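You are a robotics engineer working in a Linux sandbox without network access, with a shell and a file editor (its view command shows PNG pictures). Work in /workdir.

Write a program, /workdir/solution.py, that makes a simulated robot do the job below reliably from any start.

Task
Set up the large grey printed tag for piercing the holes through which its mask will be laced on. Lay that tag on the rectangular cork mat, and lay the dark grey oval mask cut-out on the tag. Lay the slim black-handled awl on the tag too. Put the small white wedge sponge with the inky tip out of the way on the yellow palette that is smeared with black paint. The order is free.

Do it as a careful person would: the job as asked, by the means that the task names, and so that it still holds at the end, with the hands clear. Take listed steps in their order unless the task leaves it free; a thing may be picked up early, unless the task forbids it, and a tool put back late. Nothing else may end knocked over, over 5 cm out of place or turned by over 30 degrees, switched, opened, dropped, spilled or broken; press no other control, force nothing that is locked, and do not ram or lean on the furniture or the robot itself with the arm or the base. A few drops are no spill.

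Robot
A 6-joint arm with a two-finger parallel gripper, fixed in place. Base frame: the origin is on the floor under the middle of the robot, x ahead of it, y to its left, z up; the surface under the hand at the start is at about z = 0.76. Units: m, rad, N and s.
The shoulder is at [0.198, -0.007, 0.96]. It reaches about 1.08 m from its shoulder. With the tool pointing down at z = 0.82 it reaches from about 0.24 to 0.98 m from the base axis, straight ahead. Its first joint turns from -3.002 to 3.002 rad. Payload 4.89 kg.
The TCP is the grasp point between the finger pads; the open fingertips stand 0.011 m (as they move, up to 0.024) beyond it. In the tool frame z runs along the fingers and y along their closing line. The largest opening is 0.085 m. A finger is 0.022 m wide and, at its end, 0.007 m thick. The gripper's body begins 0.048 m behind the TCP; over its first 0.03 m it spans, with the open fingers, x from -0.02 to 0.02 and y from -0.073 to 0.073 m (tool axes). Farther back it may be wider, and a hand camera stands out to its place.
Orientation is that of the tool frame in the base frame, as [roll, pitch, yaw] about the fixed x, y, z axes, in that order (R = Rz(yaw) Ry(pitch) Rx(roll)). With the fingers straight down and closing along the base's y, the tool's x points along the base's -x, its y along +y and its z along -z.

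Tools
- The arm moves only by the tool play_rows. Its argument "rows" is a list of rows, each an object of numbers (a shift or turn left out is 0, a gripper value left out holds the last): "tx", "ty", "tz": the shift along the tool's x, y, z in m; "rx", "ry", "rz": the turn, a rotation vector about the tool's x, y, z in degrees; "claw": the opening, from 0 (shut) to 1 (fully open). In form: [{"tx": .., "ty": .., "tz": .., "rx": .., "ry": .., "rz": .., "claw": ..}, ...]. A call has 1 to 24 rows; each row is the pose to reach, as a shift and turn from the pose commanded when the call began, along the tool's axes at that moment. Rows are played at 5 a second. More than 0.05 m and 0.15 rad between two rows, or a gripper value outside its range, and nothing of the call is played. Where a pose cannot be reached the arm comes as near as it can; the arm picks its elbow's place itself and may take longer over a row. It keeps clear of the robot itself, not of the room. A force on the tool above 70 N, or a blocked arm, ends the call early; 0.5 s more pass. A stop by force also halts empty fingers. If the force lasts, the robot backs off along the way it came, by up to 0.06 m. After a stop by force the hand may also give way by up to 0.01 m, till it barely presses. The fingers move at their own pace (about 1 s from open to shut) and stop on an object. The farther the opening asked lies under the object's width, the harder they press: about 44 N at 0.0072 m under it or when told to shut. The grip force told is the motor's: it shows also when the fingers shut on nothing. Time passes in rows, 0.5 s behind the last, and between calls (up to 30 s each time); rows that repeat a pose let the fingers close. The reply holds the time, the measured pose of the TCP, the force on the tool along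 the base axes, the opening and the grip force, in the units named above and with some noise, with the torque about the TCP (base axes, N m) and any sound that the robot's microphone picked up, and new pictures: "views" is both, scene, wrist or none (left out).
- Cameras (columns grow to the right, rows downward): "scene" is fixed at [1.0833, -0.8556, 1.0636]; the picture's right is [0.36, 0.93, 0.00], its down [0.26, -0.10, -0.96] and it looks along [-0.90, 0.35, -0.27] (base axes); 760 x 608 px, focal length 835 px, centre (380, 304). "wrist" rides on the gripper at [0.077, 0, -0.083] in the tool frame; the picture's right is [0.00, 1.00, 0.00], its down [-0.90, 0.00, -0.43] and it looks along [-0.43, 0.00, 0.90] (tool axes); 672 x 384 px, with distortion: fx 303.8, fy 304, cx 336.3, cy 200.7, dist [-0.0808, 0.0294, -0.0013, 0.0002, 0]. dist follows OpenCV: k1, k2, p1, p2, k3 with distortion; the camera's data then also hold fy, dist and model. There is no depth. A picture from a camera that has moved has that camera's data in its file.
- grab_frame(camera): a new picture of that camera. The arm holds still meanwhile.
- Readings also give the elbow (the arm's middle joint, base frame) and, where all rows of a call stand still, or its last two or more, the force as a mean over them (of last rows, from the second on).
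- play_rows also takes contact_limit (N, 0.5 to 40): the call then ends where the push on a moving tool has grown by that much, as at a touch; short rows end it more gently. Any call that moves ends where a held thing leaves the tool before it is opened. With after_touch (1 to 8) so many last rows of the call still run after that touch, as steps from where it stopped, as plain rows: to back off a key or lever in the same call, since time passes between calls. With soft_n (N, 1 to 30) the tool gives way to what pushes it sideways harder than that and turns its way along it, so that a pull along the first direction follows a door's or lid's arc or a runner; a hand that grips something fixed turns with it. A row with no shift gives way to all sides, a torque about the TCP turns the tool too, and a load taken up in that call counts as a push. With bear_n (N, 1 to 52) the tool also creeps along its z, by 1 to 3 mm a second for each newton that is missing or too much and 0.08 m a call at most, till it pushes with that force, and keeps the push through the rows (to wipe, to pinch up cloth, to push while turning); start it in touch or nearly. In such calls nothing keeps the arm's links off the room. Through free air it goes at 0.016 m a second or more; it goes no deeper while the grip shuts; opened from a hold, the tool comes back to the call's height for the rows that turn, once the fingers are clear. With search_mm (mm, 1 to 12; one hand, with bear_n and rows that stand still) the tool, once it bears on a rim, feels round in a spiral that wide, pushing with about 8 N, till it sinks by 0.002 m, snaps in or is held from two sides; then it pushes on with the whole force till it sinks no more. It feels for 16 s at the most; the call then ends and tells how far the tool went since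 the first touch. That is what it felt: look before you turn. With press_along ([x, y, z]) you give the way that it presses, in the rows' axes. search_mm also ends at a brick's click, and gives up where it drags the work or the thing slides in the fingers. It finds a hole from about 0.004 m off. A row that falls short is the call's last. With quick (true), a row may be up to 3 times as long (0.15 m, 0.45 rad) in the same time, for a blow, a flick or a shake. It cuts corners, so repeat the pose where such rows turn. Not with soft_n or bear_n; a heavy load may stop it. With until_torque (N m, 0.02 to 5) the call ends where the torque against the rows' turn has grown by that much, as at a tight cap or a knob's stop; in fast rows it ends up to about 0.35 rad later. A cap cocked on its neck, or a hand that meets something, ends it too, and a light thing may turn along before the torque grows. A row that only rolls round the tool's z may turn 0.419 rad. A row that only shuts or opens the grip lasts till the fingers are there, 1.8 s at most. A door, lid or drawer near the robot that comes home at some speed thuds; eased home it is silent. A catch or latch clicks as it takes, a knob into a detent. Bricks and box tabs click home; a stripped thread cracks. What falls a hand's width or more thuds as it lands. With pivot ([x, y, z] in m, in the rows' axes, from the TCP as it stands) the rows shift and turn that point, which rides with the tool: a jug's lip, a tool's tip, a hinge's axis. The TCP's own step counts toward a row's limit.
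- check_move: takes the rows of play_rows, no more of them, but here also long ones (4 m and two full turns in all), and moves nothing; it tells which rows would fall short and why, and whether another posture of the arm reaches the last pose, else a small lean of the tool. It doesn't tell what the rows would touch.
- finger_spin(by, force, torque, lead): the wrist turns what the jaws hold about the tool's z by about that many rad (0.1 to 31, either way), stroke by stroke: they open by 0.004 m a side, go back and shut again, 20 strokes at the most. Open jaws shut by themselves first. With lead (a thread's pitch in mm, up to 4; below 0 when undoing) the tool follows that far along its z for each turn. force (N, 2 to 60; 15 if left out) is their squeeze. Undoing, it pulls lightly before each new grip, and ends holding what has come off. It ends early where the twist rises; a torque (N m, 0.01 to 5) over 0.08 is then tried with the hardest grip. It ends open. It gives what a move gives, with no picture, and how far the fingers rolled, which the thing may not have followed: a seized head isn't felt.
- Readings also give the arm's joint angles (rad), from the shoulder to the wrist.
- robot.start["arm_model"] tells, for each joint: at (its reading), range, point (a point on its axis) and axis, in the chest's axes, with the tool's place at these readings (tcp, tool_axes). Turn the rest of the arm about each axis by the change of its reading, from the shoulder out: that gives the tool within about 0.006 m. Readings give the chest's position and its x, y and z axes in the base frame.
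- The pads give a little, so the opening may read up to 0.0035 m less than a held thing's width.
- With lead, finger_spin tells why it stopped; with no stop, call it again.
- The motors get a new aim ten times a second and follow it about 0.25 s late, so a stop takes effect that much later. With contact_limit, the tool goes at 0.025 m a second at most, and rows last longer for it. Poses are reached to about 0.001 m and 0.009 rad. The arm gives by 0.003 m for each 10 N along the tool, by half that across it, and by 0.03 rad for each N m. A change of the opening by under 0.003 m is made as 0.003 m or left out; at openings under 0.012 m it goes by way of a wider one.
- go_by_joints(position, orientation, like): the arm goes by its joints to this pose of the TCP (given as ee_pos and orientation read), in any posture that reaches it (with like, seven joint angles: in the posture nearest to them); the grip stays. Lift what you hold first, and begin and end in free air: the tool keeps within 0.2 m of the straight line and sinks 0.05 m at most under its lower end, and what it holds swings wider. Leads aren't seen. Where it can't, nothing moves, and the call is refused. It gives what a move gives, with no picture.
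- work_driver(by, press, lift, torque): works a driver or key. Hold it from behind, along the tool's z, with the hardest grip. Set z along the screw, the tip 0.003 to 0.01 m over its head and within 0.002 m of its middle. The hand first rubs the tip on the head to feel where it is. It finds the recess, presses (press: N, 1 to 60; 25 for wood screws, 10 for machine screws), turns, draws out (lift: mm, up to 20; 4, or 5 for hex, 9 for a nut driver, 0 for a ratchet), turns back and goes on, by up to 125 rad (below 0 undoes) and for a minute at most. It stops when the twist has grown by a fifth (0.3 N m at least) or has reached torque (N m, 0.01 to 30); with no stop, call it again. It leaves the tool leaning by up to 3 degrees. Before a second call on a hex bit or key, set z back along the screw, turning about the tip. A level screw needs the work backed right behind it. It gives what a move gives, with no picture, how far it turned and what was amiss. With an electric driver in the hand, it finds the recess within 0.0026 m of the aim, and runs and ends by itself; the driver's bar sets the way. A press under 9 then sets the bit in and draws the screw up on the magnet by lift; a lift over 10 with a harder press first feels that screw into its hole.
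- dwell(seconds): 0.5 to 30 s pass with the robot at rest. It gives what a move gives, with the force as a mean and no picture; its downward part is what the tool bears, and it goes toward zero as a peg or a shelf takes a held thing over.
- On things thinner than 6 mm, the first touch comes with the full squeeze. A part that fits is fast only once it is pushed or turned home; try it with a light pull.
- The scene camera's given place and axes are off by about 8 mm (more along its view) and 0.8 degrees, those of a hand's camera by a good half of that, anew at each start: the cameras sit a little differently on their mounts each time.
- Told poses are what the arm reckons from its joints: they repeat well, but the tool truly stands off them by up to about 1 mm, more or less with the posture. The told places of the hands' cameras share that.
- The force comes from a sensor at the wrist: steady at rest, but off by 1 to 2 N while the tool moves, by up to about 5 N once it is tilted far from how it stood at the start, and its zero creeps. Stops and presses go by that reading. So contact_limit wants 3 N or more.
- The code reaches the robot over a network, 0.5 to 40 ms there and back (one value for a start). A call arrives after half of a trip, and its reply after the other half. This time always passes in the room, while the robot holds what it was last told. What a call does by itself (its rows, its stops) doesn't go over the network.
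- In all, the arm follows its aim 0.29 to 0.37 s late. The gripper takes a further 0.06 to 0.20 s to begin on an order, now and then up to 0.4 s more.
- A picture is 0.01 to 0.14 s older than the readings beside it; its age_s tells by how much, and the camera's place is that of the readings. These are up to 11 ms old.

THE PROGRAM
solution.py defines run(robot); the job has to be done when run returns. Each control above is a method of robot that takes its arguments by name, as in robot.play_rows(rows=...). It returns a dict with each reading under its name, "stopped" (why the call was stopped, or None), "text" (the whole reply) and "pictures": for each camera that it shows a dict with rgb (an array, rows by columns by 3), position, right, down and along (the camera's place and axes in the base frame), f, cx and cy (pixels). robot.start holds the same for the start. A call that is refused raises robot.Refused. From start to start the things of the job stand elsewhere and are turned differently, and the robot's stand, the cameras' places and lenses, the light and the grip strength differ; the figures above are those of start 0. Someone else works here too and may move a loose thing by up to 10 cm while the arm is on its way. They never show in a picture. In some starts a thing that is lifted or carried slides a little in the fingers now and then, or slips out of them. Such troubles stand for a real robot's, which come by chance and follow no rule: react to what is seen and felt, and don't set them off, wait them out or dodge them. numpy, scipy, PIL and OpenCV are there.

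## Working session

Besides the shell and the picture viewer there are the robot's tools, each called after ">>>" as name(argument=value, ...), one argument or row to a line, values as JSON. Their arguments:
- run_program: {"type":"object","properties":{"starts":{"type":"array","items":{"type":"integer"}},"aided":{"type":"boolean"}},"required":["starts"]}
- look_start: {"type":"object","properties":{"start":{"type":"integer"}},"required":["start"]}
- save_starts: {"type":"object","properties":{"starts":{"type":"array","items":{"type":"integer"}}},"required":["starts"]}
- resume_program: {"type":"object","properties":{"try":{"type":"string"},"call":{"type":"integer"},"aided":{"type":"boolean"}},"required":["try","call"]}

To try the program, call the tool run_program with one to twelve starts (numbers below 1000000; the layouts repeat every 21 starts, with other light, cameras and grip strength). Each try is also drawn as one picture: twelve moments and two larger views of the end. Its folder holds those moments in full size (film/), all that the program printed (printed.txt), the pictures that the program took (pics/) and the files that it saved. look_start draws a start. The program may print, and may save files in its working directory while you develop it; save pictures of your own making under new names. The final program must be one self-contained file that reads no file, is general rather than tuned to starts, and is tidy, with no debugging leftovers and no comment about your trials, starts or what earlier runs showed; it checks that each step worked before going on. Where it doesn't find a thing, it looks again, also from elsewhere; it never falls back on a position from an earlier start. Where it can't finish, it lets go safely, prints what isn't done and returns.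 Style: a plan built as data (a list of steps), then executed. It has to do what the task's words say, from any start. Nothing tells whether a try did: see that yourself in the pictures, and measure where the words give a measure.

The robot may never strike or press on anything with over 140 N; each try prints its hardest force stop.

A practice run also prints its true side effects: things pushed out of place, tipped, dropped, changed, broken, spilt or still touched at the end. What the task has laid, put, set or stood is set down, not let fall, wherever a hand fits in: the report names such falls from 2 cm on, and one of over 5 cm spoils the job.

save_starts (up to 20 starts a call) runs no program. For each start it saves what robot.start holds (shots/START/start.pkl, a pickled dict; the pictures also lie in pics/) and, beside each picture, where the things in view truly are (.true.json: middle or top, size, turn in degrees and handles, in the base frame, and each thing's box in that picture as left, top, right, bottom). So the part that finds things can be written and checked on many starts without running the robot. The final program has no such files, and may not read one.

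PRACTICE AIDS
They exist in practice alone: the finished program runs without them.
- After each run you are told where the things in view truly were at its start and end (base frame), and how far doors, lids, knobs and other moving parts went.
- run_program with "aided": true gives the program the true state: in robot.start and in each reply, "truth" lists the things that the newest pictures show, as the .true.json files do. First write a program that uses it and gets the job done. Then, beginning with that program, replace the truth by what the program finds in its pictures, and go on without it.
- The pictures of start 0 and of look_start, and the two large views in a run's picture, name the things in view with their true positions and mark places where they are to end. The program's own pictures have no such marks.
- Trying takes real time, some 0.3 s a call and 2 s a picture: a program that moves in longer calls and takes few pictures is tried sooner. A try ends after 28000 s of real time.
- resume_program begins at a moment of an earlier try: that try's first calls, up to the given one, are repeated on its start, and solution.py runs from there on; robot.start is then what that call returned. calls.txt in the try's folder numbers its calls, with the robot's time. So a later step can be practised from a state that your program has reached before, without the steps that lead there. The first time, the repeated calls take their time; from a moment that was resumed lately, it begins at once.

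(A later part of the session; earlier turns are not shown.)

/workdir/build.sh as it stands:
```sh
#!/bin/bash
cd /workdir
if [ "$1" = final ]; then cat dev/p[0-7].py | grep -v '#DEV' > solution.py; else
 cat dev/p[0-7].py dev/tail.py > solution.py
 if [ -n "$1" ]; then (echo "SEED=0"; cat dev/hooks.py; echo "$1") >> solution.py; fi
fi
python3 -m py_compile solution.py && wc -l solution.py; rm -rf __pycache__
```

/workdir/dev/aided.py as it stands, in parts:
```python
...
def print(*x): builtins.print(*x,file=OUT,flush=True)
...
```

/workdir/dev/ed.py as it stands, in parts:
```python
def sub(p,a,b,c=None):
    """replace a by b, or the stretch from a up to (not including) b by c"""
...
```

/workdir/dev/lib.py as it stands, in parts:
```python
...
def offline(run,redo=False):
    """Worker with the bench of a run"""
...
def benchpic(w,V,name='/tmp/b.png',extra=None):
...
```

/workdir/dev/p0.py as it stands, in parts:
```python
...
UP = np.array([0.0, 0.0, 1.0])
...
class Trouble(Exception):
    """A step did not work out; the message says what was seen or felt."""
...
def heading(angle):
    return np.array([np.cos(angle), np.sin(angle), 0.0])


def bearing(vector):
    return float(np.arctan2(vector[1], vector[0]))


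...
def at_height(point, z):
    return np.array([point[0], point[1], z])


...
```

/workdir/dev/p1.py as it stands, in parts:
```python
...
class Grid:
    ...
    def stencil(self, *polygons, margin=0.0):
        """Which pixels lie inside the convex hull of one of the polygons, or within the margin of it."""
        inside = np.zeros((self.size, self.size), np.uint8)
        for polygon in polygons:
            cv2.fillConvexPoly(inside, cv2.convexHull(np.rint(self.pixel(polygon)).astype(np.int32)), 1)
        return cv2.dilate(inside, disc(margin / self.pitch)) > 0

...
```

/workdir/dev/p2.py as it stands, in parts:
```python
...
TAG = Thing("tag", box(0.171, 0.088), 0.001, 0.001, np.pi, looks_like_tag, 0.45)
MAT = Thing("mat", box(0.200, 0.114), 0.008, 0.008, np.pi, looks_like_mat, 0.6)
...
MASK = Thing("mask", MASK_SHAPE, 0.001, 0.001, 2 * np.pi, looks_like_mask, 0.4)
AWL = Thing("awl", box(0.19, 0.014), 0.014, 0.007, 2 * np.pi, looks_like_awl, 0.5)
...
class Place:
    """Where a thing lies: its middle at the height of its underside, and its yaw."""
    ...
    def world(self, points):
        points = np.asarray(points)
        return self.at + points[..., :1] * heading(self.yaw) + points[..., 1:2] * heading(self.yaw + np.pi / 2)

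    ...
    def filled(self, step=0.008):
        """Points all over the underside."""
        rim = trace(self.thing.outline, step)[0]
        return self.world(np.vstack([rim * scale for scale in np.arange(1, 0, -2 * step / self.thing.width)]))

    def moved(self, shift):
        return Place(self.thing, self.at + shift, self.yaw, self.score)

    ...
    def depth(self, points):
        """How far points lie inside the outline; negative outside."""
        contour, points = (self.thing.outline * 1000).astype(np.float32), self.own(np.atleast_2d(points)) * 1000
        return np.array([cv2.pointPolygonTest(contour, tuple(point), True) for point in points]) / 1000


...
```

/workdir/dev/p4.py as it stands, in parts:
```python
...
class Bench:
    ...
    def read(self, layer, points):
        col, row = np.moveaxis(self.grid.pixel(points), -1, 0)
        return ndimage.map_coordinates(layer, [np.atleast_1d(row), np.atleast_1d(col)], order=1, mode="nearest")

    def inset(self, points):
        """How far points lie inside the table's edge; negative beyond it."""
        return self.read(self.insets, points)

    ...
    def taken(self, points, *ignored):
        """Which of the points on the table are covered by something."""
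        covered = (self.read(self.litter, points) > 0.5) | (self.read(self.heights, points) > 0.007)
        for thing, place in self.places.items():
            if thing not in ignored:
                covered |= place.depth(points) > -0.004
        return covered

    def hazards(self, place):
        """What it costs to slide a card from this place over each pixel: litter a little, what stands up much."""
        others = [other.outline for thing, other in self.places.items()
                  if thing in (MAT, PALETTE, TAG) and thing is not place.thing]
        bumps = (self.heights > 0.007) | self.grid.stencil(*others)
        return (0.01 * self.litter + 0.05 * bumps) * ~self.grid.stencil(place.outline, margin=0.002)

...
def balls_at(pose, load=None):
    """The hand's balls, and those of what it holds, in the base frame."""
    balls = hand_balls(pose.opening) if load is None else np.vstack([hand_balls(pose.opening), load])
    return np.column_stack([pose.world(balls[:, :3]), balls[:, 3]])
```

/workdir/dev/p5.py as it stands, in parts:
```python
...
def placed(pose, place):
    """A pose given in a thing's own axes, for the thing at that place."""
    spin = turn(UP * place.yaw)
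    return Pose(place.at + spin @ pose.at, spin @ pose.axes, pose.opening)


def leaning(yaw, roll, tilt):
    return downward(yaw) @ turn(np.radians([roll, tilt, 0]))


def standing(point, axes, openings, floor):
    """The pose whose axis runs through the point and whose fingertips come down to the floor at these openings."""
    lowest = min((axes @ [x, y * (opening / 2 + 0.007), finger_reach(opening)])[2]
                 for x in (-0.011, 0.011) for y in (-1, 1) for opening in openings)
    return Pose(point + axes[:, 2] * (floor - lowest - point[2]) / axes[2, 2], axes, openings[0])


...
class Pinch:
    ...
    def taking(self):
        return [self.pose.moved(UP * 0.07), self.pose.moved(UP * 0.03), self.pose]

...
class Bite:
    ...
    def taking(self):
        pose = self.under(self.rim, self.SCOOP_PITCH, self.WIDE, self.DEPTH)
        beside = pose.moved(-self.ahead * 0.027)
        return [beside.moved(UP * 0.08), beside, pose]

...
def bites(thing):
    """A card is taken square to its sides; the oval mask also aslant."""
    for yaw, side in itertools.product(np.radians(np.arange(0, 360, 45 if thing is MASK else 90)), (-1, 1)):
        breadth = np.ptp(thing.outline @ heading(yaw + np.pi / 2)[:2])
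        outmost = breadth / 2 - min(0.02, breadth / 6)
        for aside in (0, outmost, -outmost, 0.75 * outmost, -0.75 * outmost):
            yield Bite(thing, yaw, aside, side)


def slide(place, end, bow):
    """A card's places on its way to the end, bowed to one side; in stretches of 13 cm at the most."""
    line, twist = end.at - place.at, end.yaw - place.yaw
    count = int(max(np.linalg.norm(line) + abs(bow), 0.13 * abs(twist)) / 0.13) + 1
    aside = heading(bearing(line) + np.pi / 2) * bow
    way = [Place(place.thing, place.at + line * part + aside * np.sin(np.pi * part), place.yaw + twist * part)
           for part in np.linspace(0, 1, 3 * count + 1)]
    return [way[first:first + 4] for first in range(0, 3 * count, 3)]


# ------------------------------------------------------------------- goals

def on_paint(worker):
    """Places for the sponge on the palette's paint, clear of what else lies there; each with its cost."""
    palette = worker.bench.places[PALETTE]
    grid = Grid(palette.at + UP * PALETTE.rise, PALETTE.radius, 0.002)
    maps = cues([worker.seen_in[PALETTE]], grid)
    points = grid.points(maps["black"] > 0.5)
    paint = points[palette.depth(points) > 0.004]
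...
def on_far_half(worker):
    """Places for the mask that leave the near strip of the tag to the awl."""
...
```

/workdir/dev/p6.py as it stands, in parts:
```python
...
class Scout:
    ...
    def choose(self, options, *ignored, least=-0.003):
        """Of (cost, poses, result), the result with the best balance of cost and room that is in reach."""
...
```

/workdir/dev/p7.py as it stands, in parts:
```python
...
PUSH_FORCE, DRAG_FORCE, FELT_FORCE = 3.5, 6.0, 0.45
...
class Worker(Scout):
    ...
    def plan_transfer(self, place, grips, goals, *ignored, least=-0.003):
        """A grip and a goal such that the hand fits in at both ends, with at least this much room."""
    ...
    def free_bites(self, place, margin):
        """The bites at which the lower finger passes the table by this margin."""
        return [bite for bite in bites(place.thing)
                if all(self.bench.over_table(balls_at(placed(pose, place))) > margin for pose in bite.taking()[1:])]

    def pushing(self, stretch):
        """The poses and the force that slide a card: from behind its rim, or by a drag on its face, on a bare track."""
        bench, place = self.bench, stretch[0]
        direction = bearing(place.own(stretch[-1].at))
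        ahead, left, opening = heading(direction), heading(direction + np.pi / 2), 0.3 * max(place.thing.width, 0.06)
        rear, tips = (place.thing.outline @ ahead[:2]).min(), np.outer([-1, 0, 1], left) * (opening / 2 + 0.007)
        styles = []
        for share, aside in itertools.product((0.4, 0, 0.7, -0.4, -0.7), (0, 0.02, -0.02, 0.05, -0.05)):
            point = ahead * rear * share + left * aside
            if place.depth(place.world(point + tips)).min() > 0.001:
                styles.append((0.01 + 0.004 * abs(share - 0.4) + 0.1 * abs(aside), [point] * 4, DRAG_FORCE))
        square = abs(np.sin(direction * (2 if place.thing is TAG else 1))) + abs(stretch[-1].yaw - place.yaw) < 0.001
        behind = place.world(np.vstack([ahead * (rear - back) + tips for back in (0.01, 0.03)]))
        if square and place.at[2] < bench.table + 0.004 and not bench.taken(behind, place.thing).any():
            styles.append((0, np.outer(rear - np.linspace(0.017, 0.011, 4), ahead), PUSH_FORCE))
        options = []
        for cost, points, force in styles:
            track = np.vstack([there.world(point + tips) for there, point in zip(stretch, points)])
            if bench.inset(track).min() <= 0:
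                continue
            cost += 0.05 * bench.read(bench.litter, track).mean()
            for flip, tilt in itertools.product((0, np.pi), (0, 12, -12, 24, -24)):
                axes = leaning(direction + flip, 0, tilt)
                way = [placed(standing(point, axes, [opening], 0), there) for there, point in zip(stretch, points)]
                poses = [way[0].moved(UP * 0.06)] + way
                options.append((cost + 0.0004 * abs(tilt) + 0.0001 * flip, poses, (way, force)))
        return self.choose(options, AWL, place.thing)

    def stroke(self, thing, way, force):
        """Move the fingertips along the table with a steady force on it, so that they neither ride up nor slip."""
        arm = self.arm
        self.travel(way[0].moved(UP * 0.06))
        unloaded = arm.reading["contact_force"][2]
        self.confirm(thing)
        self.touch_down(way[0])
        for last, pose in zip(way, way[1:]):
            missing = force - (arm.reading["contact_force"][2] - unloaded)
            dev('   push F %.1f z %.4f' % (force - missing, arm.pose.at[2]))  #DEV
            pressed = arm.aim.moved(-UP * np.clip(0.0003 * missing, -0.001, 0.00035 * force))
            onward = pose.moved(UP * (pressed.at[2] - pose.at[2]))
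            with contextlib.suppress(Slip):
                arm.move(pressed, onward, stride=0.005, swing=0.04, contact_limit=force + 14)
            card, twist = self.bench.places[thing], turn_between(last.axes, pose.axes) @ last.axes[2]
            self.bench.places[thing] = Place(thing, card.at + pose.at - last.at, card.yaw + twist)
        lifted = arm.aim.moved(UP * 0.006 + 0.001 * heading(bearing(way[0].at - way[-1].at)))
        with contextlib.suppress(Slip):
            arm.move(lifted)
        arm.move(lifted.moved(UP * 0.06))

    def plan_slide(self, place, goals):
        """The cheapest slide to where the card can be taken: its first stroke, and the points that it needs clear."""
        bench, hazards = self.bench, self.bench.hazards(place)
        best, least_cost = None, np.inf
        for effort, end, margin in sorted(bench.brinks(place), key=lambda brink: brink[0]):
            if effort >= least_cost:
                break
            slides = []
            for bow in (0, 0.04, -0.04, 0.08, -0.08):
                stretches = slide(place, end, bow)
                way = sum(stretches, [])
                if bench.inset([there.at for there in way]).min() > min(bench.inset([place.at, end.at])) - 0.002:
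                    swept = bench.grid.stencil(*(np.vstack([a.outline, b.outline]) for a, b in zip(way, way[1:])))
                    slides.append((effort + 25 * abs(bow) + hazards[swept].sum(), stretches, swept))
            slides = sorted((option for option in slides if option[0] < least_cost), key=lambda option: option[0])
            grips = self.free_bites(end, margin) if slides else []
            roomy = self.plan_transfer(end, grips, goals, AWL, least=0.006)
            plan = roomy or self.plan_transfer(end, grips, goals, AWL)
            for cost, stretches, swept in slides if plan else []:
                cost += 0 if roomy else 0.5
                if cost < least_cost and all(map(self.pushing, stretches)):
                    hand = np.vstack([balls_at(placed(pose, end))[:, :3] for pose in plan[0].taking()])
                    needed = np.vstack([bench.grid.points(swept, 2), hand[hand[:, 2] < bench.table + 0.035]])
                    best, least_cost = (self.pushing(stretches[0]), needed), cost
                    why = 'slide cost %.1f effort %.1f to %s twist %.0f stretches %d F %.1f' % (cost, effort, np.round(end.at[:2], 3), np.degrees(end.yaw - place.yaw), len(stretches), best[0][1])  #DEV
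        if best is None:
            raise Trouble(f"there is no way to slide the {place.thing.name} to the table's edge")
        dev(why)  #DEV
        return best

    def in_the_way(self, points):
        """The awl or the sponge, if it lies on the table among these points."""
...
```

```bash
cd /workdir; for d in runs/035* runs/034_start137 runs/025_start135; do echo $d; sed -n '/== lay the mask/,/== lay the awl/p' $d/out.txt | grep 'slide cost\|plan mask\|took mask\|TROUBLE\|moved' | cut -c1-150 | head -30; done
```

```text
runs/035_start146
plan mask room 0.0115 cost 0.0127 bite 315 0 1 lay 46
took mask 0.0007 22.4
TROUBLE test: the held thing left the tool
     [moved call 140] mask cut-out [ 0.424 -0.594  0.804] -> [ 0.669 -0.538  0.77 ] -55.0 0
runs/035_start147
plan mask room 0.0120 cost 0.0134 bite 315 0 1 lay -118
took mask 0.0008 17.9
TROUBLE test: the held thing left the tool
     [moved call 128] mask cut-out [ 0.424 -0.665  0.804] -> [ 0.557 -0.59   0.761] -168.0 0
slide cost 3.6 effort 3.6 to [ 0.275 -0.344] twist 40 stretches 3 F 6.0
     [moved call 145] mask cut-out [ 0.557 -0.59   0.761] -> [ 0.475 -0.517  0.761] -155.0 0
slide cost 2.3 effort 2.3 to [ 0.347 -0.3  ] twist 0 stretches 2 F 6.0
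     [moved call 158] mask cut-out [ 0.475 -0.517  0.761] -> [ 0.418 -0.421  0.761] -156.0 0
slide cost 1.7 effort 1.7 to [ 0.347 -0.3  ] twist 0 stretches 2 F 6.0
     [moved call 171] mask cut-out [ 0.418 -0.421  0.761] -> [ 0.392 -0.377  0.761] -156.0 0
slide cost 1.4 effort 1.4 to [ 0.347 -0.3  ] twist 0 stretches 1 F 6.0
     [moved call 184] mask cut-out [ 0.392 -0.377  0.761] -> [ 0.353 -0.311  0.761] -155.0 0
slide cost 1.1 effort 1.1 to [ 0.347 -0.3  ] twist 0 stretches 1 F 6.0
     [moved call 197] mask cut-out [ 0.353 -0.311  0.761] -> [ 0.349 -0.302  0.761] -155.0 0
plan mask room 0.0140 cost 0.0237 bite 610 -0.019 1 lay 2
took mask 0.0008 17.8
     [moved call 206] mask cut-out [ 0.349 -0.302  0.761] -> [ 0.686 -0.623  0.814] -48.0 42
     [moved call 213] mask cut-out [ 0.686 -0.623  0.814] -> [ 0.686 -0.624  0.77 ] -30.0 0
runs/035_start148
plan mask room 0.0117 cost 0.0134 bite 315 0 1 lay -119
took mask 0.0008 20.2
TROUBLE test: the held thing left the tool
     [moved call 148] mask cut-out [ 0.424 -0.665  0.804] -> [ 0.509 -0.601  0.761] -163.0 0
slide cost 3.4 effort 3.4 to [ 0.345 -0.303] twist -40 stretches 3 F 6.0
     [moved call 164] mask cut-out [ 0.509 -0.601  0.761] -> [ 0.46  -0.513  0.761] -174.0 0
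slide cost 2.6 effort 2.6 to [ 0.345 -0.303] twist 20 stretches 2 F 6.0
     [moved call 179] mask cut-out [ 0.46  -0.513  0.761] -> [ 0.409 -0.418  0.761] -165.0 0
slide cost 2.4 effort 2.4 to [ 0.323 -0.315] twist -40 stretches 2 F 6.0
     [moved call 192] mask cut-out [ 0.409 -0.418  0.761] -> [ 0.372 -0.377  0.761] 178.0 0
slide cost 1.7 effort 1.7 to [ 0.345 -0.303] twist -20 stretches 1 F 6.0
     [moved call 205] mask cut-out [ 0.372 -0.377  0.761] -> [ 0.347 -0.313  0.761] 161.0 0
slide cost 0.1 effort 0.1 to [ 0.352 -0.298] twist 0 stretches 1 F 3.5
     [moved call 216] mask cut-out [ 0.347 -0.313  0.761] -> [ 0.35  -0.304  0.761] 160.0 0
slide cost 0.0 effort 0.0 to [ 0.353 -0.3  ] twist 0 stretches 1 F 3.5
slide cost 0.0 effort 0.0 to [ 0.347 -0.303] twist 0 stretches 1 F 6.0
plan mask room 0.0140 cost 0.0134 bite 251 -0.013 -1 lay -134
TROUBLE stopped in row 12: the force on the tool changed by as much as was asked; the commanded pose now lies on the row's line, as far along as the t
     [moved call 251] mask cut-out [ 0.35  -0.304  0.761] -> [ 0.346 -0.307  0.761] 161.0 0
plan mask room 0.0140 cost 0.0142 bite 251 -0.017 1 lay -119
took mask 0.0008 20.1
     [moved call 262] mask cut-out [ 0.346 -0.307  0.761] -> [ 0.671 -0.638  0.816] 150.0 42
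     [moved call 269] mask cut-out [ 0.671 -0.638  0.816] -> [ 0.676 -0.638  0.77 ] 149.0 0
runs/035_start149
plan mask room 0.0127 cost 0.0134 bite 315 0 1 lay 31
took mask 0.0007 26.5
TROUBLE test: the held thing left the tool
     [moved call 158] mask cut-out [ 0.495 -0.665  0.804] -> [ 0.556 -0.615  0.761] -112.0 0
slide cost 2.7 effort 2.7 to [ 0.375 -0.325] twist 0 stretches 3 F 6.0
     [moved call 176] mask cut-out [ 0.556 -0.615  0.761] -> [ 0.501 -0.53   0.761] -113.0 0
slide cost 2.2 effort 2.2 to [ 0.375 -0.325] twist 0 stretches 2 F 6.0
     [moved call 191] mask cut-out [ 0.501 -0.53   0.761] -> [ 0.444 -0.438  0.761] -112.0 0
slide cost 1.7 effort 1.7 to [ 0.375 -0.325] twist 0 stretches 2 F 6.0
     [moved call 206] mask cut-out [ 0.444 -0.438  0.761] -> [ 0.415 -0.389  0.761] -112.0 0
slide cost 1.4 effort 1.4 to [ 0.375 -0.325] twist 0 stretches 1 F 6.0
     [moved call 219] mask cut-out [ 0.415 -0.389  0.761] -> [ 0.376 -0.33   0.761] -114.0 0
slide cost 0.0 effort 0.0 to [ 0.378 -0.325] twist 0 stretches 1 F 6.0
     [moved call 230] mask cut-out [ 0.376 -0.33   0.761] -> [ 0.377 -0.325  0.761] -114.0 0
plan mask room 0.0140 cost 0.0137 bite 606 -0.019 -1 lay -45
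TROUBLE stopped in row 12: the force on the tool changed by as much as was asked; the commanded pose now lies on the row's line, as far along as the t
     [moved call 239] mask cut-out [ 0.377 -0.325  0.761] -> [ 0.375 -0.33   0.761] -106.0 0
slide cost 1.4 effort 1.4 to [ 0.375 -0.325] twist -20 stretches 1 F 6.0
     [moved call 252] mask cut-out [ 0.375 -0.33   0.761] -> [ 0.375 -0.325  0.761] -120.0 0
plan mask room 0.0140 cost 0.0237 bite 600 -0.019 -1 lay -45
took mask 0.0007 27.0
     [moved call 260] mask cut-out [ 0.375 -0.325  0.761] -> [ 0.754 -0.629  0.808] -44.0 42
     [moved call 268] mask cut-out [ 0.754 -0.629  0.808] -> [ 0.754 -0.63   0.77 ] -39.0 0
runs/035_start150
plan mask room 0.0118 cost 0.0127 bite 315 0 -1 lay -134
took mask 0.0007 17.8
TROUBLE test: the held thing left the tool
     [moved call 128] mask cut-out [ 0.424 -0.665  0.804] -> [ 0.492 -0.607  0.761] -162.0 0
     [moved call 128] thread spool [ 0.424 -0.665  0.782] -> [ 0.421 -0.662  0.782] -135.0 0
slide cost 2.6 effort 1.7 to [ 0.382 -0.28 ] twist 0 stretches 3 F 6.0
     [moved call 144] mask cut-out [ 0.492 -0.607  0.761] -> [ 0.459 -0.507  0.761] -160.0 0
slide cost 1.5 effort 1.2 to [ 0.377 -0.283] twist 0 stretches 2 F 3.5
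     [moved call 159] mask cut-out [ 0.459 -0.507  0.761] -> [ 0.429 -0.398  0.761] 179.0 0
slide cost 2.0 effort 2.0 to [ 0.346 -0.304] twist -20 stretches 1 F 6.0
     [moved call 172] mask cut-out [ 0.429 -0.398  0.761] -> [ 0.36  -0.326  0.761] 163.0 0
slide cost 2.2 effort 2.2 to [ 0.326 -0.314] twist 60 stretches 2 F 6.0
     [moved call 187] mask cut-out [ 0.36  -0.326  0.761] -> [ 0.343 -0.321  0.761] -173.0 0
slide cost 1.4 effort 1.4 to [ 0.346 -0.304] twist 20 stretches 1 F 6.0
     [moved call 198] mask cut-out [ 0.343 -0.321  0.761] -> [ 0.344 -0.306  0.761] -158.0 0
slide cost 0.0 effort 0.0 to [ 0.344 -0.302] twist 0 stretches 1 F 3.5
slide cost 0.0 effort 0.0 to [ 0.344 -0.302] twist 0 stretches 1 F 3.5
plan mask room 0.0140 cost 0.0246 bite 606 -0.019 -1 lay -30
TROUBLE stopped in row 12: the force on the tool changed by as much as was asked; the commanded pose now lies on the row's line, as far along as the t
     [moved call 231] mask cut-out [ 0.344 -0.306  0.761] -> [ 0.34  -0.309  0.761] -153.0 0
slide cost 1.7 effort 1.7 to [ 0.346 -0.304] twist 40 stretches 1 F 6.0
slide cost 1.7 effort 1.7 to [ 0.346 -0.304] twist 40 stretches 1 F 6.0
     [moved call 257] mask cut-out [ 0.34  -0.309  0.761] -> [ 0.344 -0.3    0.761] -139.0 0
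plan mask room 0.0140 cost 0.0140 bite 581 -0.025 -1 lay -45
took mask 0.0007 18.4
     [moved call 265] mask cut-out [ 0.344 -0.3    0.761] -> [ 0.684 -0.628  0.811] -45.0 42
     [moved call 273] mask cut-out [ 0.684 -0.628  0.811] -> [ 0.684 -0.628  0.77 ] -39.0 0
runs/035_start151
plan mask room 0.0119 cost 0.0134 bite 315 0 1 lay -118
took mask 0.0007 23.8
TROUBLE test: the held thing left the tool
     [moved call 126] mask cut-out [ 0.424 -0.665  0.804] -> [ 0.616 -0.657  0.77 ] 167.0 0
runs/034_start137
slide cost 3.0 effort 3.0 to [ 0.346 -0.406] twist -60 stretches 2 F 6.0
     [moved call 62] mask cut-out [ 0.207 -0.543  0.761] -> [ 0.268 -0.482  0.761] -126.0 0
slide cost 0.1 effort 0.1 to [ 0.26  -0.476] twist 0 stretches 1 F 3.5
     [moved call 77] mask cut-out [ 0.268 -0.482  0.761] -> [ 0.263 -0.478  0.761] -123.0 0
slide cost 2.6 effort 1.6 to [ 0.348 -0.404] twist 0 stretches 2 F 6.0
     [moved call 90] mask cut-out [ 0.263 -0.478  0.761] -> [ 0.32  -0.474  0.761] -122.0 0
slide cost 0.5 effort 0.5 to [ 0.376 -0.385] twist 0 stretches 1 F 6.0
     [moved call 105] mask cut-out [ 0.32  -0.474  0.761] -> [ 0.371 -0.396  0.761] -120.0 0
slide cost 0.1 effort 0.1 to [ 0.362 -0.391] twist 0 stretches 1 F 3.5
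slide cost 0.0 effort 0.0 to [ 0.364 -0.392] twist 0 stretches 1 F 3.5
     [moved call 131] mask cut-out [ 0.371 -0.396  0.761] -> [ 0.367 -0.394  0.761] -119.0 0
plan mask room 0.0140 cost 0.0140 bite 601 -0.025 -1 lay -43
took mask 0.0007 31.8
     [moved call 139] mask cut-out [ 0.367 -0.394  0.761] -> [ 0.787 -0.665  0.811] -40.0 42
     [moved call 147] mask cut-out [ 0.787 -0.665  0.811] -> [ 0.79  -0.665  0.77 ] -33.0 0
runs/025_start135
plan mask room 0.0120 cost 0.0134 bite 317 0 1 lay 29
took mask 0.0008 36.5
TROUBLE test: the held thing left the tool
     [moved call 203] mask cut-out [ 0.53  -0.629  0.804] -> [ 0.611 -0.566  0.761] -107.0 0
slide cost 2.7 effort 2.7 to [ 0.465 -0.258] twist 0 stretches 3 F 6.0
     [moved call 220] mask cut-out [ 0.611 -0.566  0.761] -> [ 0.566 -0.472  0.761] -108.0 0
slide cost 2.2 effort 2.2 to [ 0.465 -0.258] twist 0 stretches 2 F 6.0
     [moved call 232] mask cut-out [ 0.566 -0.472  0.761] -> [ 0.52  -0.376  0.761] -110.0 0
     [moved call 232] elastic offcut [ 0.597 -0.284  0.762] -> [ 0.583 -0.238  0.768] None None
     [moved call 232] leaf stencil [ 0.529 -0.281  0.761] -> [ 0.515 -0.231  0.755] None None
     [moved call 232] painted sheet [ 0.55  -0.207  0.751] -> [ 0.547 -0.169  0.728] None None
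slide cost 0.8 effort 0.8 to [ 0.364 -0.321] twist 0 stretches 2 F 6.0
     [moved call 246] mask cut-out [ 0.52  -0.376  0.761] -> [ 0.455 -0.354  0.761] -111.0 0
slide cost 0.5 effort 0.5 to [ 0.36  -0.321] twist 0 stretches 1 F 6.0
     [moved call 260] mask cut-out [ 0.455 -0.354  0.761] -> [ 0.381 -0.329  0.761] -111.0 0
slide cost 0.1 effort 0.1 to [ 0.363 -0.322] twist 0 stretches 1 F 6.0
     [moved call 272] mask cut-out [ 0.381 -0.329  0.761] -> [ 0.364 -0.322  0.761] -112.0 0
plan mask room 0.0140 cost 0.0140 bite 608 -0.025 -1 lay -46
took mask 0.0008 36.5
     [moved call 280] mask cut-out [ 0.364 -0.322  0.761] -> [ 0.785 -0.593  0.81 ] -45.0 42
     [moved call 287] mask cut-out [ 0.785 -0.593  0.81 ] -> [ 0.785 -0.594  0.77 ] -38.0 0
```

```bash
cd /workdir; ls -d runs/04[5-7]* runs/051* | tr '\n' ' '; cat > dev/slidetest.py <<'E'
exec(open('/workdir/dev/lib.py').read())
import io,contextlib
run=sys.argv[1]; N=int(sys.argv[2])
with contextlib.redirect_stdout(io.StringIO()): w,L,V=offline(run)
b=w.bench; mat=b.places[MAT]; home=b.places[MASK]; tag=b.places[TAG]
b.places[TAG]=Place(TAG,at_height(mat.at,mat.top),mat.yaw)
b.places.pop(AWL)
r=np.random.default_rng(1); goals=list(on_far_half(w))
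for k in range(N):
    while 1:
        p=Place(MASK,at_height(home.at+heading(r.uniform(0,6.28))*r.uniform(0.04,0.1),b.table),home.yaw+r.uniform(-0.15,0.15))
        if not b.taken(p.filled(),MASK).any(): break
    b.places[MASK]=p; t=time.time()
    print(run,np.round(p.at[:2]-home.at[:2],3),end=' ')
    try: w.plan_slide(p,goals)
    except Trouble as e: print('NO WAY')
    print('     %.0f s'%(time.time()-t),flush=True)
E
(timeout 570 python3 dev/slidetest.py 051_start175 8 > /tmp/a.txt 2>&1 &  timeout 570 python3 dev/slidetest.py 051_start216 8 > /tmp/b.txt 2>&1; wait); cat /tmp/a.txt /tmp/b.txt | paste - -
```

```text
runs/045_start168 runs/046_start171 runs/046_start172 runs/046_start173 runs/046_start174 runs/047_start173 runs/047_start175 runs/047_start176 runs/047_start177 runs/047_start178 runs/047_start180 runs/047_start181 runs/047_start182 runs/051_start173 runs/051_start175 runs/051_start190 runs/051_start191 runs/051_start216 runs/051_start217 051_start175 [0.016 0.053] slide cost 2.6 effort 2.6 to [ 0.257 -0.358] twist 0 stretches 3 F 6.0	     0 s
051_start175 [-0.013  0.068] slide cost 2.4 effort 2.4 to [ 0.257 -0.358] twist 0 stretches 3 F 6.0	     1 s
051_start175 [-0.008  0.049] slide cost 2.6 effort 2.6 to [ 0.317 -0.32 ] twist 0 stretches 3 F 6.0	     1 s
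051_start175 [0.053 0.071] slide cost 2.6 effort 2.6 to [ 0.325 -0.314] twist 0 stretches 3 F 6.0	     0 s
051_start175 [0.016 0.042] slide cost 2.6 effort 2.6 to [ 0.257 -0.358] twist 0 stretches 3 F 6.0	     1 s
051_start175 [0.017 0.076] slide cost 2.5 effort 2.5 to [ 0.277 -0.344] twist 0 stretches 3 F 6.0	     0 s
051_start175 [0.002 0.086] slide cost 2.7 effort 2.7 to [ 0.287 -0.338] twist 20 stretches 3 F 6.0	     3 s
051_start175 [0.032 0.054] slide cost 3.0 effort 3.0 to [ 0.317 -0.32 ] twist 20 stretches 3 F 6.0	     4 s
051_start216 [0.016 0.053] slide cost 2.6 effort 2.6 to [ 0.316 -0.305] twist 0 stretches 3 F 6.0	     1 s
051_start216 [-0.013  0.068] slide cost 2.5 effort 2.4 to [ 0.302 -0.315] twist 0 stretches 3 F 6.0	     1 s
051_start216 [-0.008  0.049] slide cost 2.6 effort 2.6 to [ 0.346 -0.287] twist 0 stretches 3 F 6.0	     1 s
051_start216 [0.053 0.071] slide cost 1.7 effort 1.7 to [ 0.268 -0.337] twist 0 stretches 3 F 6.0	     0 s
051_start216 [0.016 0.042] slide cost 2.6 effort 2.6 to [ 0.316 -0.305] twist 0 stretches 3 F 6.0	     1 s
051_start216 [0.017 0.076] slide cost 1.5 effort 1.5 to [ 0.243 -0.357] twist 0 stretches 3 F 3.5	     0 s
051_start216 [0.002 0.086] slide cost 2.7 effort 2.7 to [ 0.302 -0.315] twist 20 stretches 3 F 6.0	     3 s
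051_start216 [0.032 0.054] slide cost 2.7 effort 2.7 to [ 0.4   -0.255] twist 0 stretches 3 F 6.0	     1 s
```

```bash
cd /workdir; cat dev/ed.py; sed -i 's/if not b.taken(p.filled(),MASK).any(): break/if b.read(b.heights,p.filled()).max()<0.005 and b.places[PALETTE].depth(p.filled()).max()<-0.01 and gap(p.outline,home.at).min()>0.017 and (p.at-home.at)@heading(-0.8)>-0.02: break/; s/gap(p.outline,home.at).min()/np.linalg.norm((p.outline-home.at)[:,:2],axis=1).min()/' dev/slidetest.py; (timeout 570 python3 dev/slidetest.py 051_start175 12 > /tmp/a.txt 2>&1 &  timeout 570 python3 dev/slidetest.py 051_start191 12 > /tmp/b.txt 2>&1; wait); cat /tmp/a.txt /tmp/b.txt | paste - -
```

```text
def sub(p,a,b,c=None):
    """replace a by b, or the stretch from a up to (not including) b by c"""
    p='/workdir/dev/'+p; s=open(p).read()
    assert s.count(a)==1,(s.count(a),a)
    if c is None: s=s.replace(a,b)
    else:
        i=s.index(a); j=s.index(b,i) if b else len(s); s=s[:i]+c+s[j:]
    open(p,'w').write(s)
051_start175 [ 0.03  -0.057] slide cost 7.3 effort 3.5 to [ 0.325 -0.314] twist 20 stretches 4 F 6.0	     8 s
051_start175 [0.084 0.015] slide cost 3.3 effort 3.3 to [ 0.317 -0.32 ] twist 20 stretches 3 F 6.0	     3 s
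051_start175 [ 0.013 -0.076] slide cost 12.8 effort 3.1 to [ 0.257 -0.358] twist 0 stretches 4 F 6.0	     10 s
051_start175 [0.07  0.018] slide cost 3.2 effort 3.2 to [ 0.317 -0.32 ] twist 20 stretches 3 F 6.0	     3 s
051_start175 [0.073 0.03 ] slide cost 2.8 effort 2.8 to [ 0.325 -0.314] twist 0 stretches 3 F 6.0	     1 s
051_start175 [-0.046 -0.031] slide cost 8.6 effort 3.0 to [ 0.347 -0.302] twist 0 stretches 4 F 6.0	     3 s
051_start175 [0.053 0.071] slide cost 2.6 effort 2.6 to [ 0.325 -0.314] twist 0 stretches 3 F 6.0	     0 s
051_start175 [ 0.012 -0.05 ] slide cost 10.6 effort 3.1 to [ 0.347 -0.302] twist 0 stretches 4 F 6.0	     4 s
051_start175 [0.016 0.042] slide cost 2.6 effort 2.6 to [ 0.257 -0.358] twist 0 stretches 3 F 6.0	     1 s
051_start175 [ 0.059 -0.071] slide cost 7.5 effort 3.6 to [ 0.317 -0.32 ] twist 20 stretches 4 F 6.0	     9 s
051_start175 [-0.017 -0.088] slide cost 14.1 effort 3.6 to [ 0.347 -0.302] twist -20 stretches 4 F 6.0	     14 s
051_start175 [ 0.051 -0.04 ] slide cost 6.2 effort 3.4 to [ 0.325 -0.314] twist 20 stretches 4 F 6.0	     9 s
051_start191 [ 0.03  -0.057] slide cost 7.1 effort 3.5 to [ 0.396 -0.314] twist -20 stretches 4 F 6.0	     6 s
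051_start191 [ 0.013 -0.076] slide cost 14.1 effort 3.1 to [ 0.316 -0.366] twist 0 stretches 4 F 6.0	     12 s
051_start191 [0.07  0.018] slide cost 2.9 effort 2.9 to [ 0.436 -0.29 ] twist 0 stretches 3 F 6.0	     1 s
051_start191 [0.073 0.03 ] slide cost 2.8 effort 2.8 to [ 0.376 -0.326] twist 0 stretches 3 F 6.0	     0 s
051_start191 [-0.046 -0.031] slide cost 8.5 effort 3.4 to [ 0.448 -0.284] twist -20 stretches 4 F 6.0	     3 s
051_start191 [0.053 0.071] slide cost 2.6 effort 2.6 to [ 0.376 -0.326] twist 0 stretches 3 F 6.0	     0 s
051_start191 [ 0.012 -0.05 ] slide cost 10.7 effort 3.1 to [ 0.406 -0.308] twist 0 stretches 4 F 6.0	     3 s
051_start191 [0.016 0.042] slide cost 2.6 effort 2.6 to [ 0.346 -0.344] twist 0 stretches 3 F 6.0	     1 s
051_start191 [ 0.059 -0.071] slide cost 4.4 effort 3.7 to [ 0.436 -0.29 ] twist -20 stretches 4 F 6.0	     5 s
051_start191 [-0.017 -0.088] slide cost 9.3 effort 3.5 to [ 0.376 -0.326] twist 20 stretches 4 F 6.0	     8 s
051_start191 [ 0.051 -0.04 ] slide cost 3.9 effort 3.1 to [ 0.436 -0.29 ] twist 0 stretches 4 F 6.0	     2 s
051_start191 [ 0.043 -0.083] slide cost 6.2 effort 3.6 to [ 0.406 -0.308] twist -20 stretches 4 F 6.0	     7 s
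```

```bash
cd /workdir; cp -r dev dev_bak_1545; python3 - <<'E'
exec(open('dev/ed.py').read())
sub('p5.py','45 if thing is MASK else 90','22.5 if thing is MASK else 90')
sub('p7.py','''        ahead, left, opening = heading(direction)''','''    def stroke(self''','''        ahead, left, opening = heading(direction), heading(direction + np.pi / 2), 0.3 * max(place.thing.width, 0.06)
        rear, spread = (place.thing.outline @ ahead[:2]).min(), np.array([-1, 0, 1]) * (opening / 2 + 0.007)
        styles = []
        for share, aside, swivel in itertools.product((0.4, 0, 0.7, -0.4, -0.7), (0, 0.02, -0.02, 0.05, -0.05), (0, 1)):
            point, tips = ahead * rear * share + left * aside, np.outer(spread, ahead if swivel else left)
            if place.depth(place.world(point + tips)).min() > 0.001:
                cost = 0.01 + 0.004 * abs(share - 0.4) + 0.1 * abs(aside) + 0.004 * swivel
                styles.append((cost, [point] * 4, tips, DRAG_FORCE))
        tips = np.outer(spread, left)
        square = abs(np.sin(direction * (2 if place.thing is TAG else 1))) + abs(stretch[-1].yaw - place.yaw) < 0.001
        behind = place.world(np.vstack([ahead * (rear - back) + tips for back in (0.01, 0.03)]))
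        if square and place.at[2] < bench.table + 0.004 and not bench.taken(behind, place.thing).any():
            styles.append((0, np.outer(rear - np.linspace(0.017, 0.011, 4), ahead), tips, PUSH_FORCE))
        options = []
        for cost, points, tips, force in styles:
            track = np.vstack([there.world(point + tips) for there, point in zip(stretch, points)])
            if bench.inset(track).min() <= 0:
                continue
            cost += 0.05 * bench.read(bench.litter, track).mean()
            for flip, tilt in itertools.product((0, np.pi), (0, 12, -12, 24, -24)):
                axes = leaning(bearing(tips[0]) + np.pi / 2 + flip, 0, tilt)
                way = [placed(standing(point, axes, [opening], 0), there) for there, point in zip(stretch, points)]
                poses = [way[0].moved(UP * 0.06)] + way
                options.append((cost + 0.0004 * abs(tilt) + 0.0001 * flip, poses, (way, force)))
        return self.choose(options, AWL, place.thing)

''')
E
cat > /tmp/dbg.py <<'E'
exec(open('/workdir/dev/lib.py').read())
w,L,V=offline('051_start175')
b=w.bench; ch=w.arm.chain
b.places[TAG]=Place(TAG,np.array([0.6663,-0.6161,0.7683]),np.radians(47))
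b.places[MASK]=place=Place(MASK,np.array([0.425,-0.7085,0.7603]),np.radians(-43))
b.places[AWL]=Place(AWL,np.array([0.4062,-0.4262,0.7603]),np.radians(134))
goals=list(on_far_half(w))
t=time.time()
(way,f),needed=w.plan_slide(place,goals)
print(time.time()-t,[(np.round(p.at,3),np.round(p.axes[:,0],2),np.round(p.axes[:,2],2)) for p in way])
benchpic(w,V,extra=needed[::3])
im=cv2.imread('/tmp/b.png'); cv2.imwrite('/tmp/b.png',im[250:900,350:1000])
E
python3 /tmp/dbg.py
```

```text
slide cost 11.2 effort 3.1 to [ 0.347 -0.302] twist 0 stretches 4 F 6.0
5.801621675491333 [(array([ 0.403, -0.7  ,  0.785]), array([0.98, 0.19, 0.  ]), array([ 0.,  0., -1.])), (array([ 0.396, -0.666,  0.785]), array([0.98, 0.19, 0.  ]), array([ 0.,  0., -1.])), (array([ 0.39 , -0.632,  0.785]), array([0.98, 0.19, 0.  ]), array([ 0.,  0., -1.])), (array([ 0.383, -0.598,  0.785]), array([0.98, 0.19, 0.  ]), array([ 0.,  0., -1.]))]
```

View /tmp/b.png

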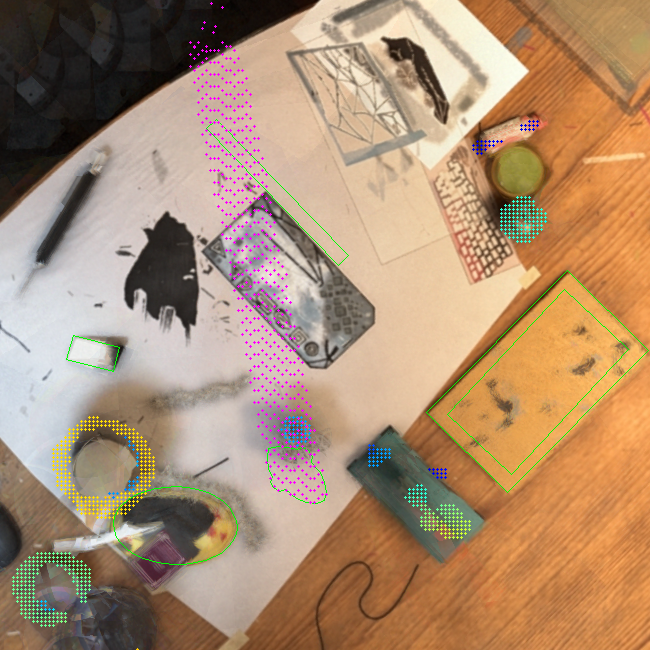

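```bash
cd /workdir; cp dev_bak_1545/p7.py dev/p7.py; python3 - <<'E'
exec(open('dev/ed.py').read())
sub('p5.py','''    return [way[first:first + 4] for first in range(0, 3 * count, 3)]
''','''    return [way[first:first + 4] for first in range(0, 3 * count, 3)]


def routes(place, end):
    """A card's ways to the end as (extra effort, stretches): straight, bowed, or with a sidestep at first."""
    for bow in (0, 0.04, -0.04, 0.08, -0.08):
        yield 25 * abs(bow), slide(place, end, bow)
    for length, direction in itertools.product((0.03, 0.06, 0.1), np.radians(np.arange(0, 360, 30))):
        aside = place.moved(heading(direction) * length)
        yield 1.5 + 5 * length, slide(place, aside, 0) + slide(aside, end, 0)
''')
sub('p7.py','''            slides = []
            for bow''','''        if best is None:
            raise Trouble(f"there is no way to slide''','''            grips = self.free_bites(end, margin)
            roomy = self.plan_transfer(end, grips, goals, AWL, least=0.006)
            plan = roomy or self.plan_transfer(end, grips, goals, AWL)
            for extra, stretches in routes(place, end) if plan else []:
                cost, way = effort + extra + (0 if roomy else 0.5), sum(stretches, [])
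                insets = bench.inset([there.at for there in way])
                if cost >= least_cost or insets.min() < min(insets[0], insets[-1]) - 0.002:
                    continue
                swept = bench.grid.stencil(*(np.vstack([a.outline, b.outline]) for a, b in zip(way, way[1:])))
                cost += hazards[swept].sum()
                if cost < least_cost and all(map(self.pushing, stretches)):
                    hand = np.vstack([balls_at(placed(pose, end))[:, :3] for pose in plan[0].taking()])
                    needed = np.vstack([bench.grid.points(swept, 2), hand[hand[:, 2] < bench.table + 0.035]])
                    best, least_cost = (self.pushing(stretches[0]), needed), cost
                    why = 'slide cost %.1f effort %.1f extra %.2f to %s twist %.0f stretches %d F %.1f' % (cost, effort, extra, np.round(end.at[:2], 3), np.degrees(end.yaw - place.yaw), len(stretches), best[0][1])  #DEV
''')
E
python3 /tmp/dbg.py
```

```text
slide cost 12.3 effort 3.1 extra 1.80 to [ 0.347 -0.302] twist 0 stretches 5 F 6.0
35.292277336120605 [(array([ 0.42 , -0.718,  0.785]), array([-0.5 , -0.87,  0.  ]), array([ 0.,  0., -1.])), (array([ 0.41 , -0.735,  0.785]), array([-0.5 , -0.87,  0.  ]), array([ 0.,  0., -1.])), (array([ 0.4  , -0.752,  0.785]), array([-0.5 , -0.87,  0.  ]), array([ 0.,  0., -1.])), (array([ 0.39 , -0.77 ,  0.785]), array([-0.5 , -0.87,  0.  ]), array([ 0.,  0., -1.]))]
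```

View /tmp/b.png

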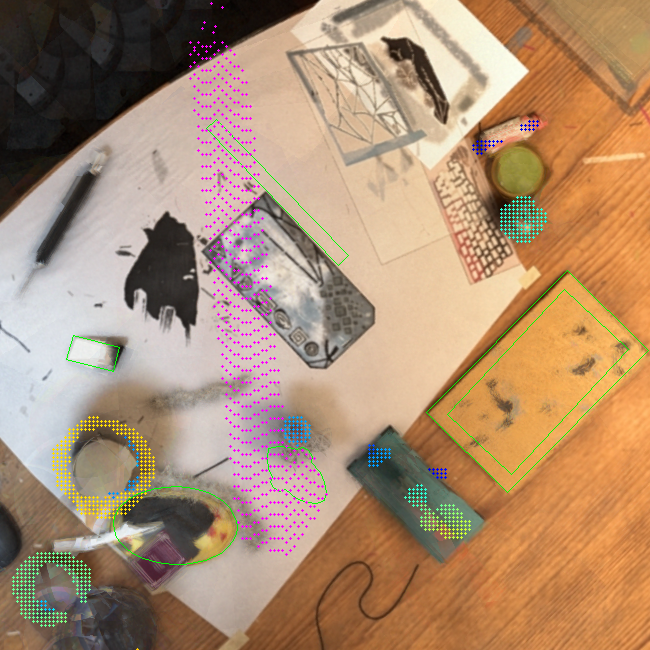

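```bash
cd /workdir; ./build.sh
```

```text
1735 solution.py
```

>>> run_program(
  starts=[175,216],
  aided=true,
)

```text
start 175: the program ran to its end; ended at 473 s after 169 calls; force stops 0; side effects: none; picture: runs/054_start175/film.png
truly, at the start (base frame, m): printed tag middle [0.42, -0.517, 0.761], turned -137.0 degrees; cork piercing mat top [0.665, -0.615, 0.768], turned -135.0 degrees; mask cut-out middle [0.424, -0.665, 0.804], turned -135.0 degrees; awl middle [0.189, -0.462, 0.767], turned -121.0 degrees; wedge sponge middle [0.23, -0.588, 0.767]; paint palette middle [0.3, -0.761, 0.765], turned -135.0 degrees; marker pen middle [-0.03, -0.903, 0.769], turned 35.0 degrees; rubber roller middle [0.073, -0.679, 0.777], turned to -0.0 degrees (shut 0.0, open 360.0); ink roller middle [0.041, -0.647, 0.77], turned -135.0 degrees; computer mouse middle [0.106, -0.76, 0.773], turned -135.0 degrees; marker pen cap middle [-0.001, -0.943, 0.769], turned 35.0 degrees; cup of creamer middle [0.099, -0.933, 0.788], turned -135.0 degrees; plastic cup middle [0.183, -0.821, 0.797], turned -135.0 degrees; coffee mug middle [0.223, -0.712, 0.81], turned -127.0 degrees; paint rag middle [-0.187, -1.05, 0.761], its own corners [[-0.197, -0.939, 0.761], [-0.292, -1.078, 0.764], [-0.177, -1.162, 0.764], [-0.078, -1.026, 0.761]], 100% lying open; plastic spatula middle [0.238, -0.765, 0.764], turned -135.0 degrees
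truly, at the end (base frame, m): printed tag middle [0.667, -0.618, 0.769], turned -45.0 degrees; cork piercing mat top [0.665, -0.616, 0.768], turned -135.0 degrees; mask cut-out middle [0.672, -0.633, 0.77], turned 135.0 degrees; awl middle [0.653, -0.591, 0.776], turned 45.0 degrees; wedge sponge middle [0.295, -0.753, 0.775]; paint palette middle [0.3, -0.761, 0.765], turned -135.0 degrees; punch lever middle [0.55, -0.733, 0.826], turned to -0.0 degrees (shut 0.0, open 24.0); punch pin middle [0.514, -0.698, 0.787], slid to -0.0 (shut 0.0, open 0.006); cork piercing mat middle [0.665, -0.616, 0.764], turned -135.0 degrees; lever punch middle [0.543, -0.727, 0.782], turned -135.0 degrees; lid middle [0.648, -0.454, 0.818], turned 15.0 degrees; thread spool middle [0.422, -0.663, 0.782], turned -135.0 degrees; medium jar middle [0.648, -0.454, 0.79], turned 15.0 degrees; brick stencil middle [0.598, -0.444, 0.76], its own corners [[0.597, -0.37, 0.76], [0.546, -0.391, 0.76], [0.598, -0.519, 0.76], [0.649, -0.498, 0.76]], 100% lying open; shallow paint pot middle [0.645, -0.405, 0.768], turned -135.0 degrees; black lacing cord middle [0.456, -0.873, 0.761]
truly, parts that move: rubber roller turns from 0 (shut) to 360 (open) degrees: -0 at the start, -0 to -0 on the way, -0 at the end; punch lever turns from 0 (shut) to 24 (open) degrees: -0 at the start, -0 to -0 on the way, -0 at the end; punch pin slides from 0 (shut) to 6 (open) mm: -0 at the start, -0 to -0 on the way, -0 at the end

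start 216: the program ran to its end; ended at 406 s after 148 calls; force stops 0; side effects: none; picture: runs/054_start216/film.png
truly, at the start (base frame, m): printed tag middle [0.455, -0.482, 0.761], turned -137.0 degrees; cork piercing mat top [0.7, -0.58, 0.768], turned -135.0 degrees; mask cut-out middle [0.46, -0.629, 0.804], turned -135.0 degrees; awl middle [0.196, -0.468, 0.767], turned 33.0 degrees; wedge sponge middle [0.265, -0.553, 0.767]; paint palette middle [0.336, -0.725, 0.765], turned -135.0 degrees; coffee mug middle [0.258, -0.677, 0.81], turned -127.0 degrees; short eyelash yarn middle [0.362, -0.593, 0.761]; thread spool middle [0.46, -0.629, 0.782], turned -135.0 degrees; cord offcut middle [0.374, -0.666, 0.761]; long eyelash yarn middle [0.373, -0.697, 0.761]; rubber roller middle [0.109, -0.643, 0.777], turned to -0.0 degrees (shut 0.0, open 360.0); plastic spatula middle [0.274, -0.73, 0.764], turned -135.0 degrees; plastic card middle [0.328, -0.752, 0.767], turned -135.0 degrees; punch pin middle [0.55, -0.662, 0.787], slid to -0.0 (shut 0.0, open 0.006); leaf stencil middle [0.555, -0.331, 0.761], its own corners [[0.565, -0.197, 0.761], [0.448, -0.25, 0.761], [0.545, -0.464, 0.76], [0.661, -0.412, 0.761]], 100% lying open
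truly, at the end (base frame, m): printed tag middle [0.704, -0.582, 0.769], turned -46.0 degrees; cork piercing mat top [0.701, -0.58, 0.768], turned -135.0 degrees; mask cut-out middle [0.72, -0.587, 0.77], turned -46.0 degrees; awl middle [0.693, -0.555, 0.776], turned 44.0 degrees; wedge sponge middle [0.339, -0.717, 0.775]; paint palette middle [0.336, -0.725, 0.765], turned -135.0 degrees; lid middle [0.683, -0.419, 0.818], turned 15.0 degrees; cork piercing mat middle [0.701, -0.58, 0.764], turned -135.0 degrees; medium jar middle [0.683, -0.419, 0.79], turned 15.0 degrees; punch lever middle [0.585, -0.698, 0.826], turned to -0.0 degrees (shut 0.0, open 24.0); brick stencil middle [0.633, -0.409, 0.76], its own corners [[0.633, -0.335, 0.76], [0.582, -0.355, 0.76], [0.633, -0.483, 0.76], [0.684, -0.463, 0.76]], 100% lying open; shallow paint pot middle [0.68, -0.37, 0.768], turned -135.0 degrees; punch pin middle [0.55, -0.662, 0.787], slid to -0.0 (shut 0.0, open 0.006); small glue bottle middle [0.674, -0.332, 0.768], turned -66.0 degrees; lever punch middle [0.579, -0.691, 0.782], turned -135.0 degrees; blank tag middle [0.895, -0.329, 0.761], turned -135.0 degrees
truly, parts that move: rubber roller turns from 0 (shut) to 360 (open) degrees: -0 at the start, -0 to -0 on the way, -0 at the end; punch pin slides from 0 (shut) to 6 (open) mm: -0 at the start, -0 to -0 on the way, -0 at the end; punch lever turns from 0 (shut) to 24 (open) degrees: -0 at the start, -0 to -0 on the way, -0 at the end
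```

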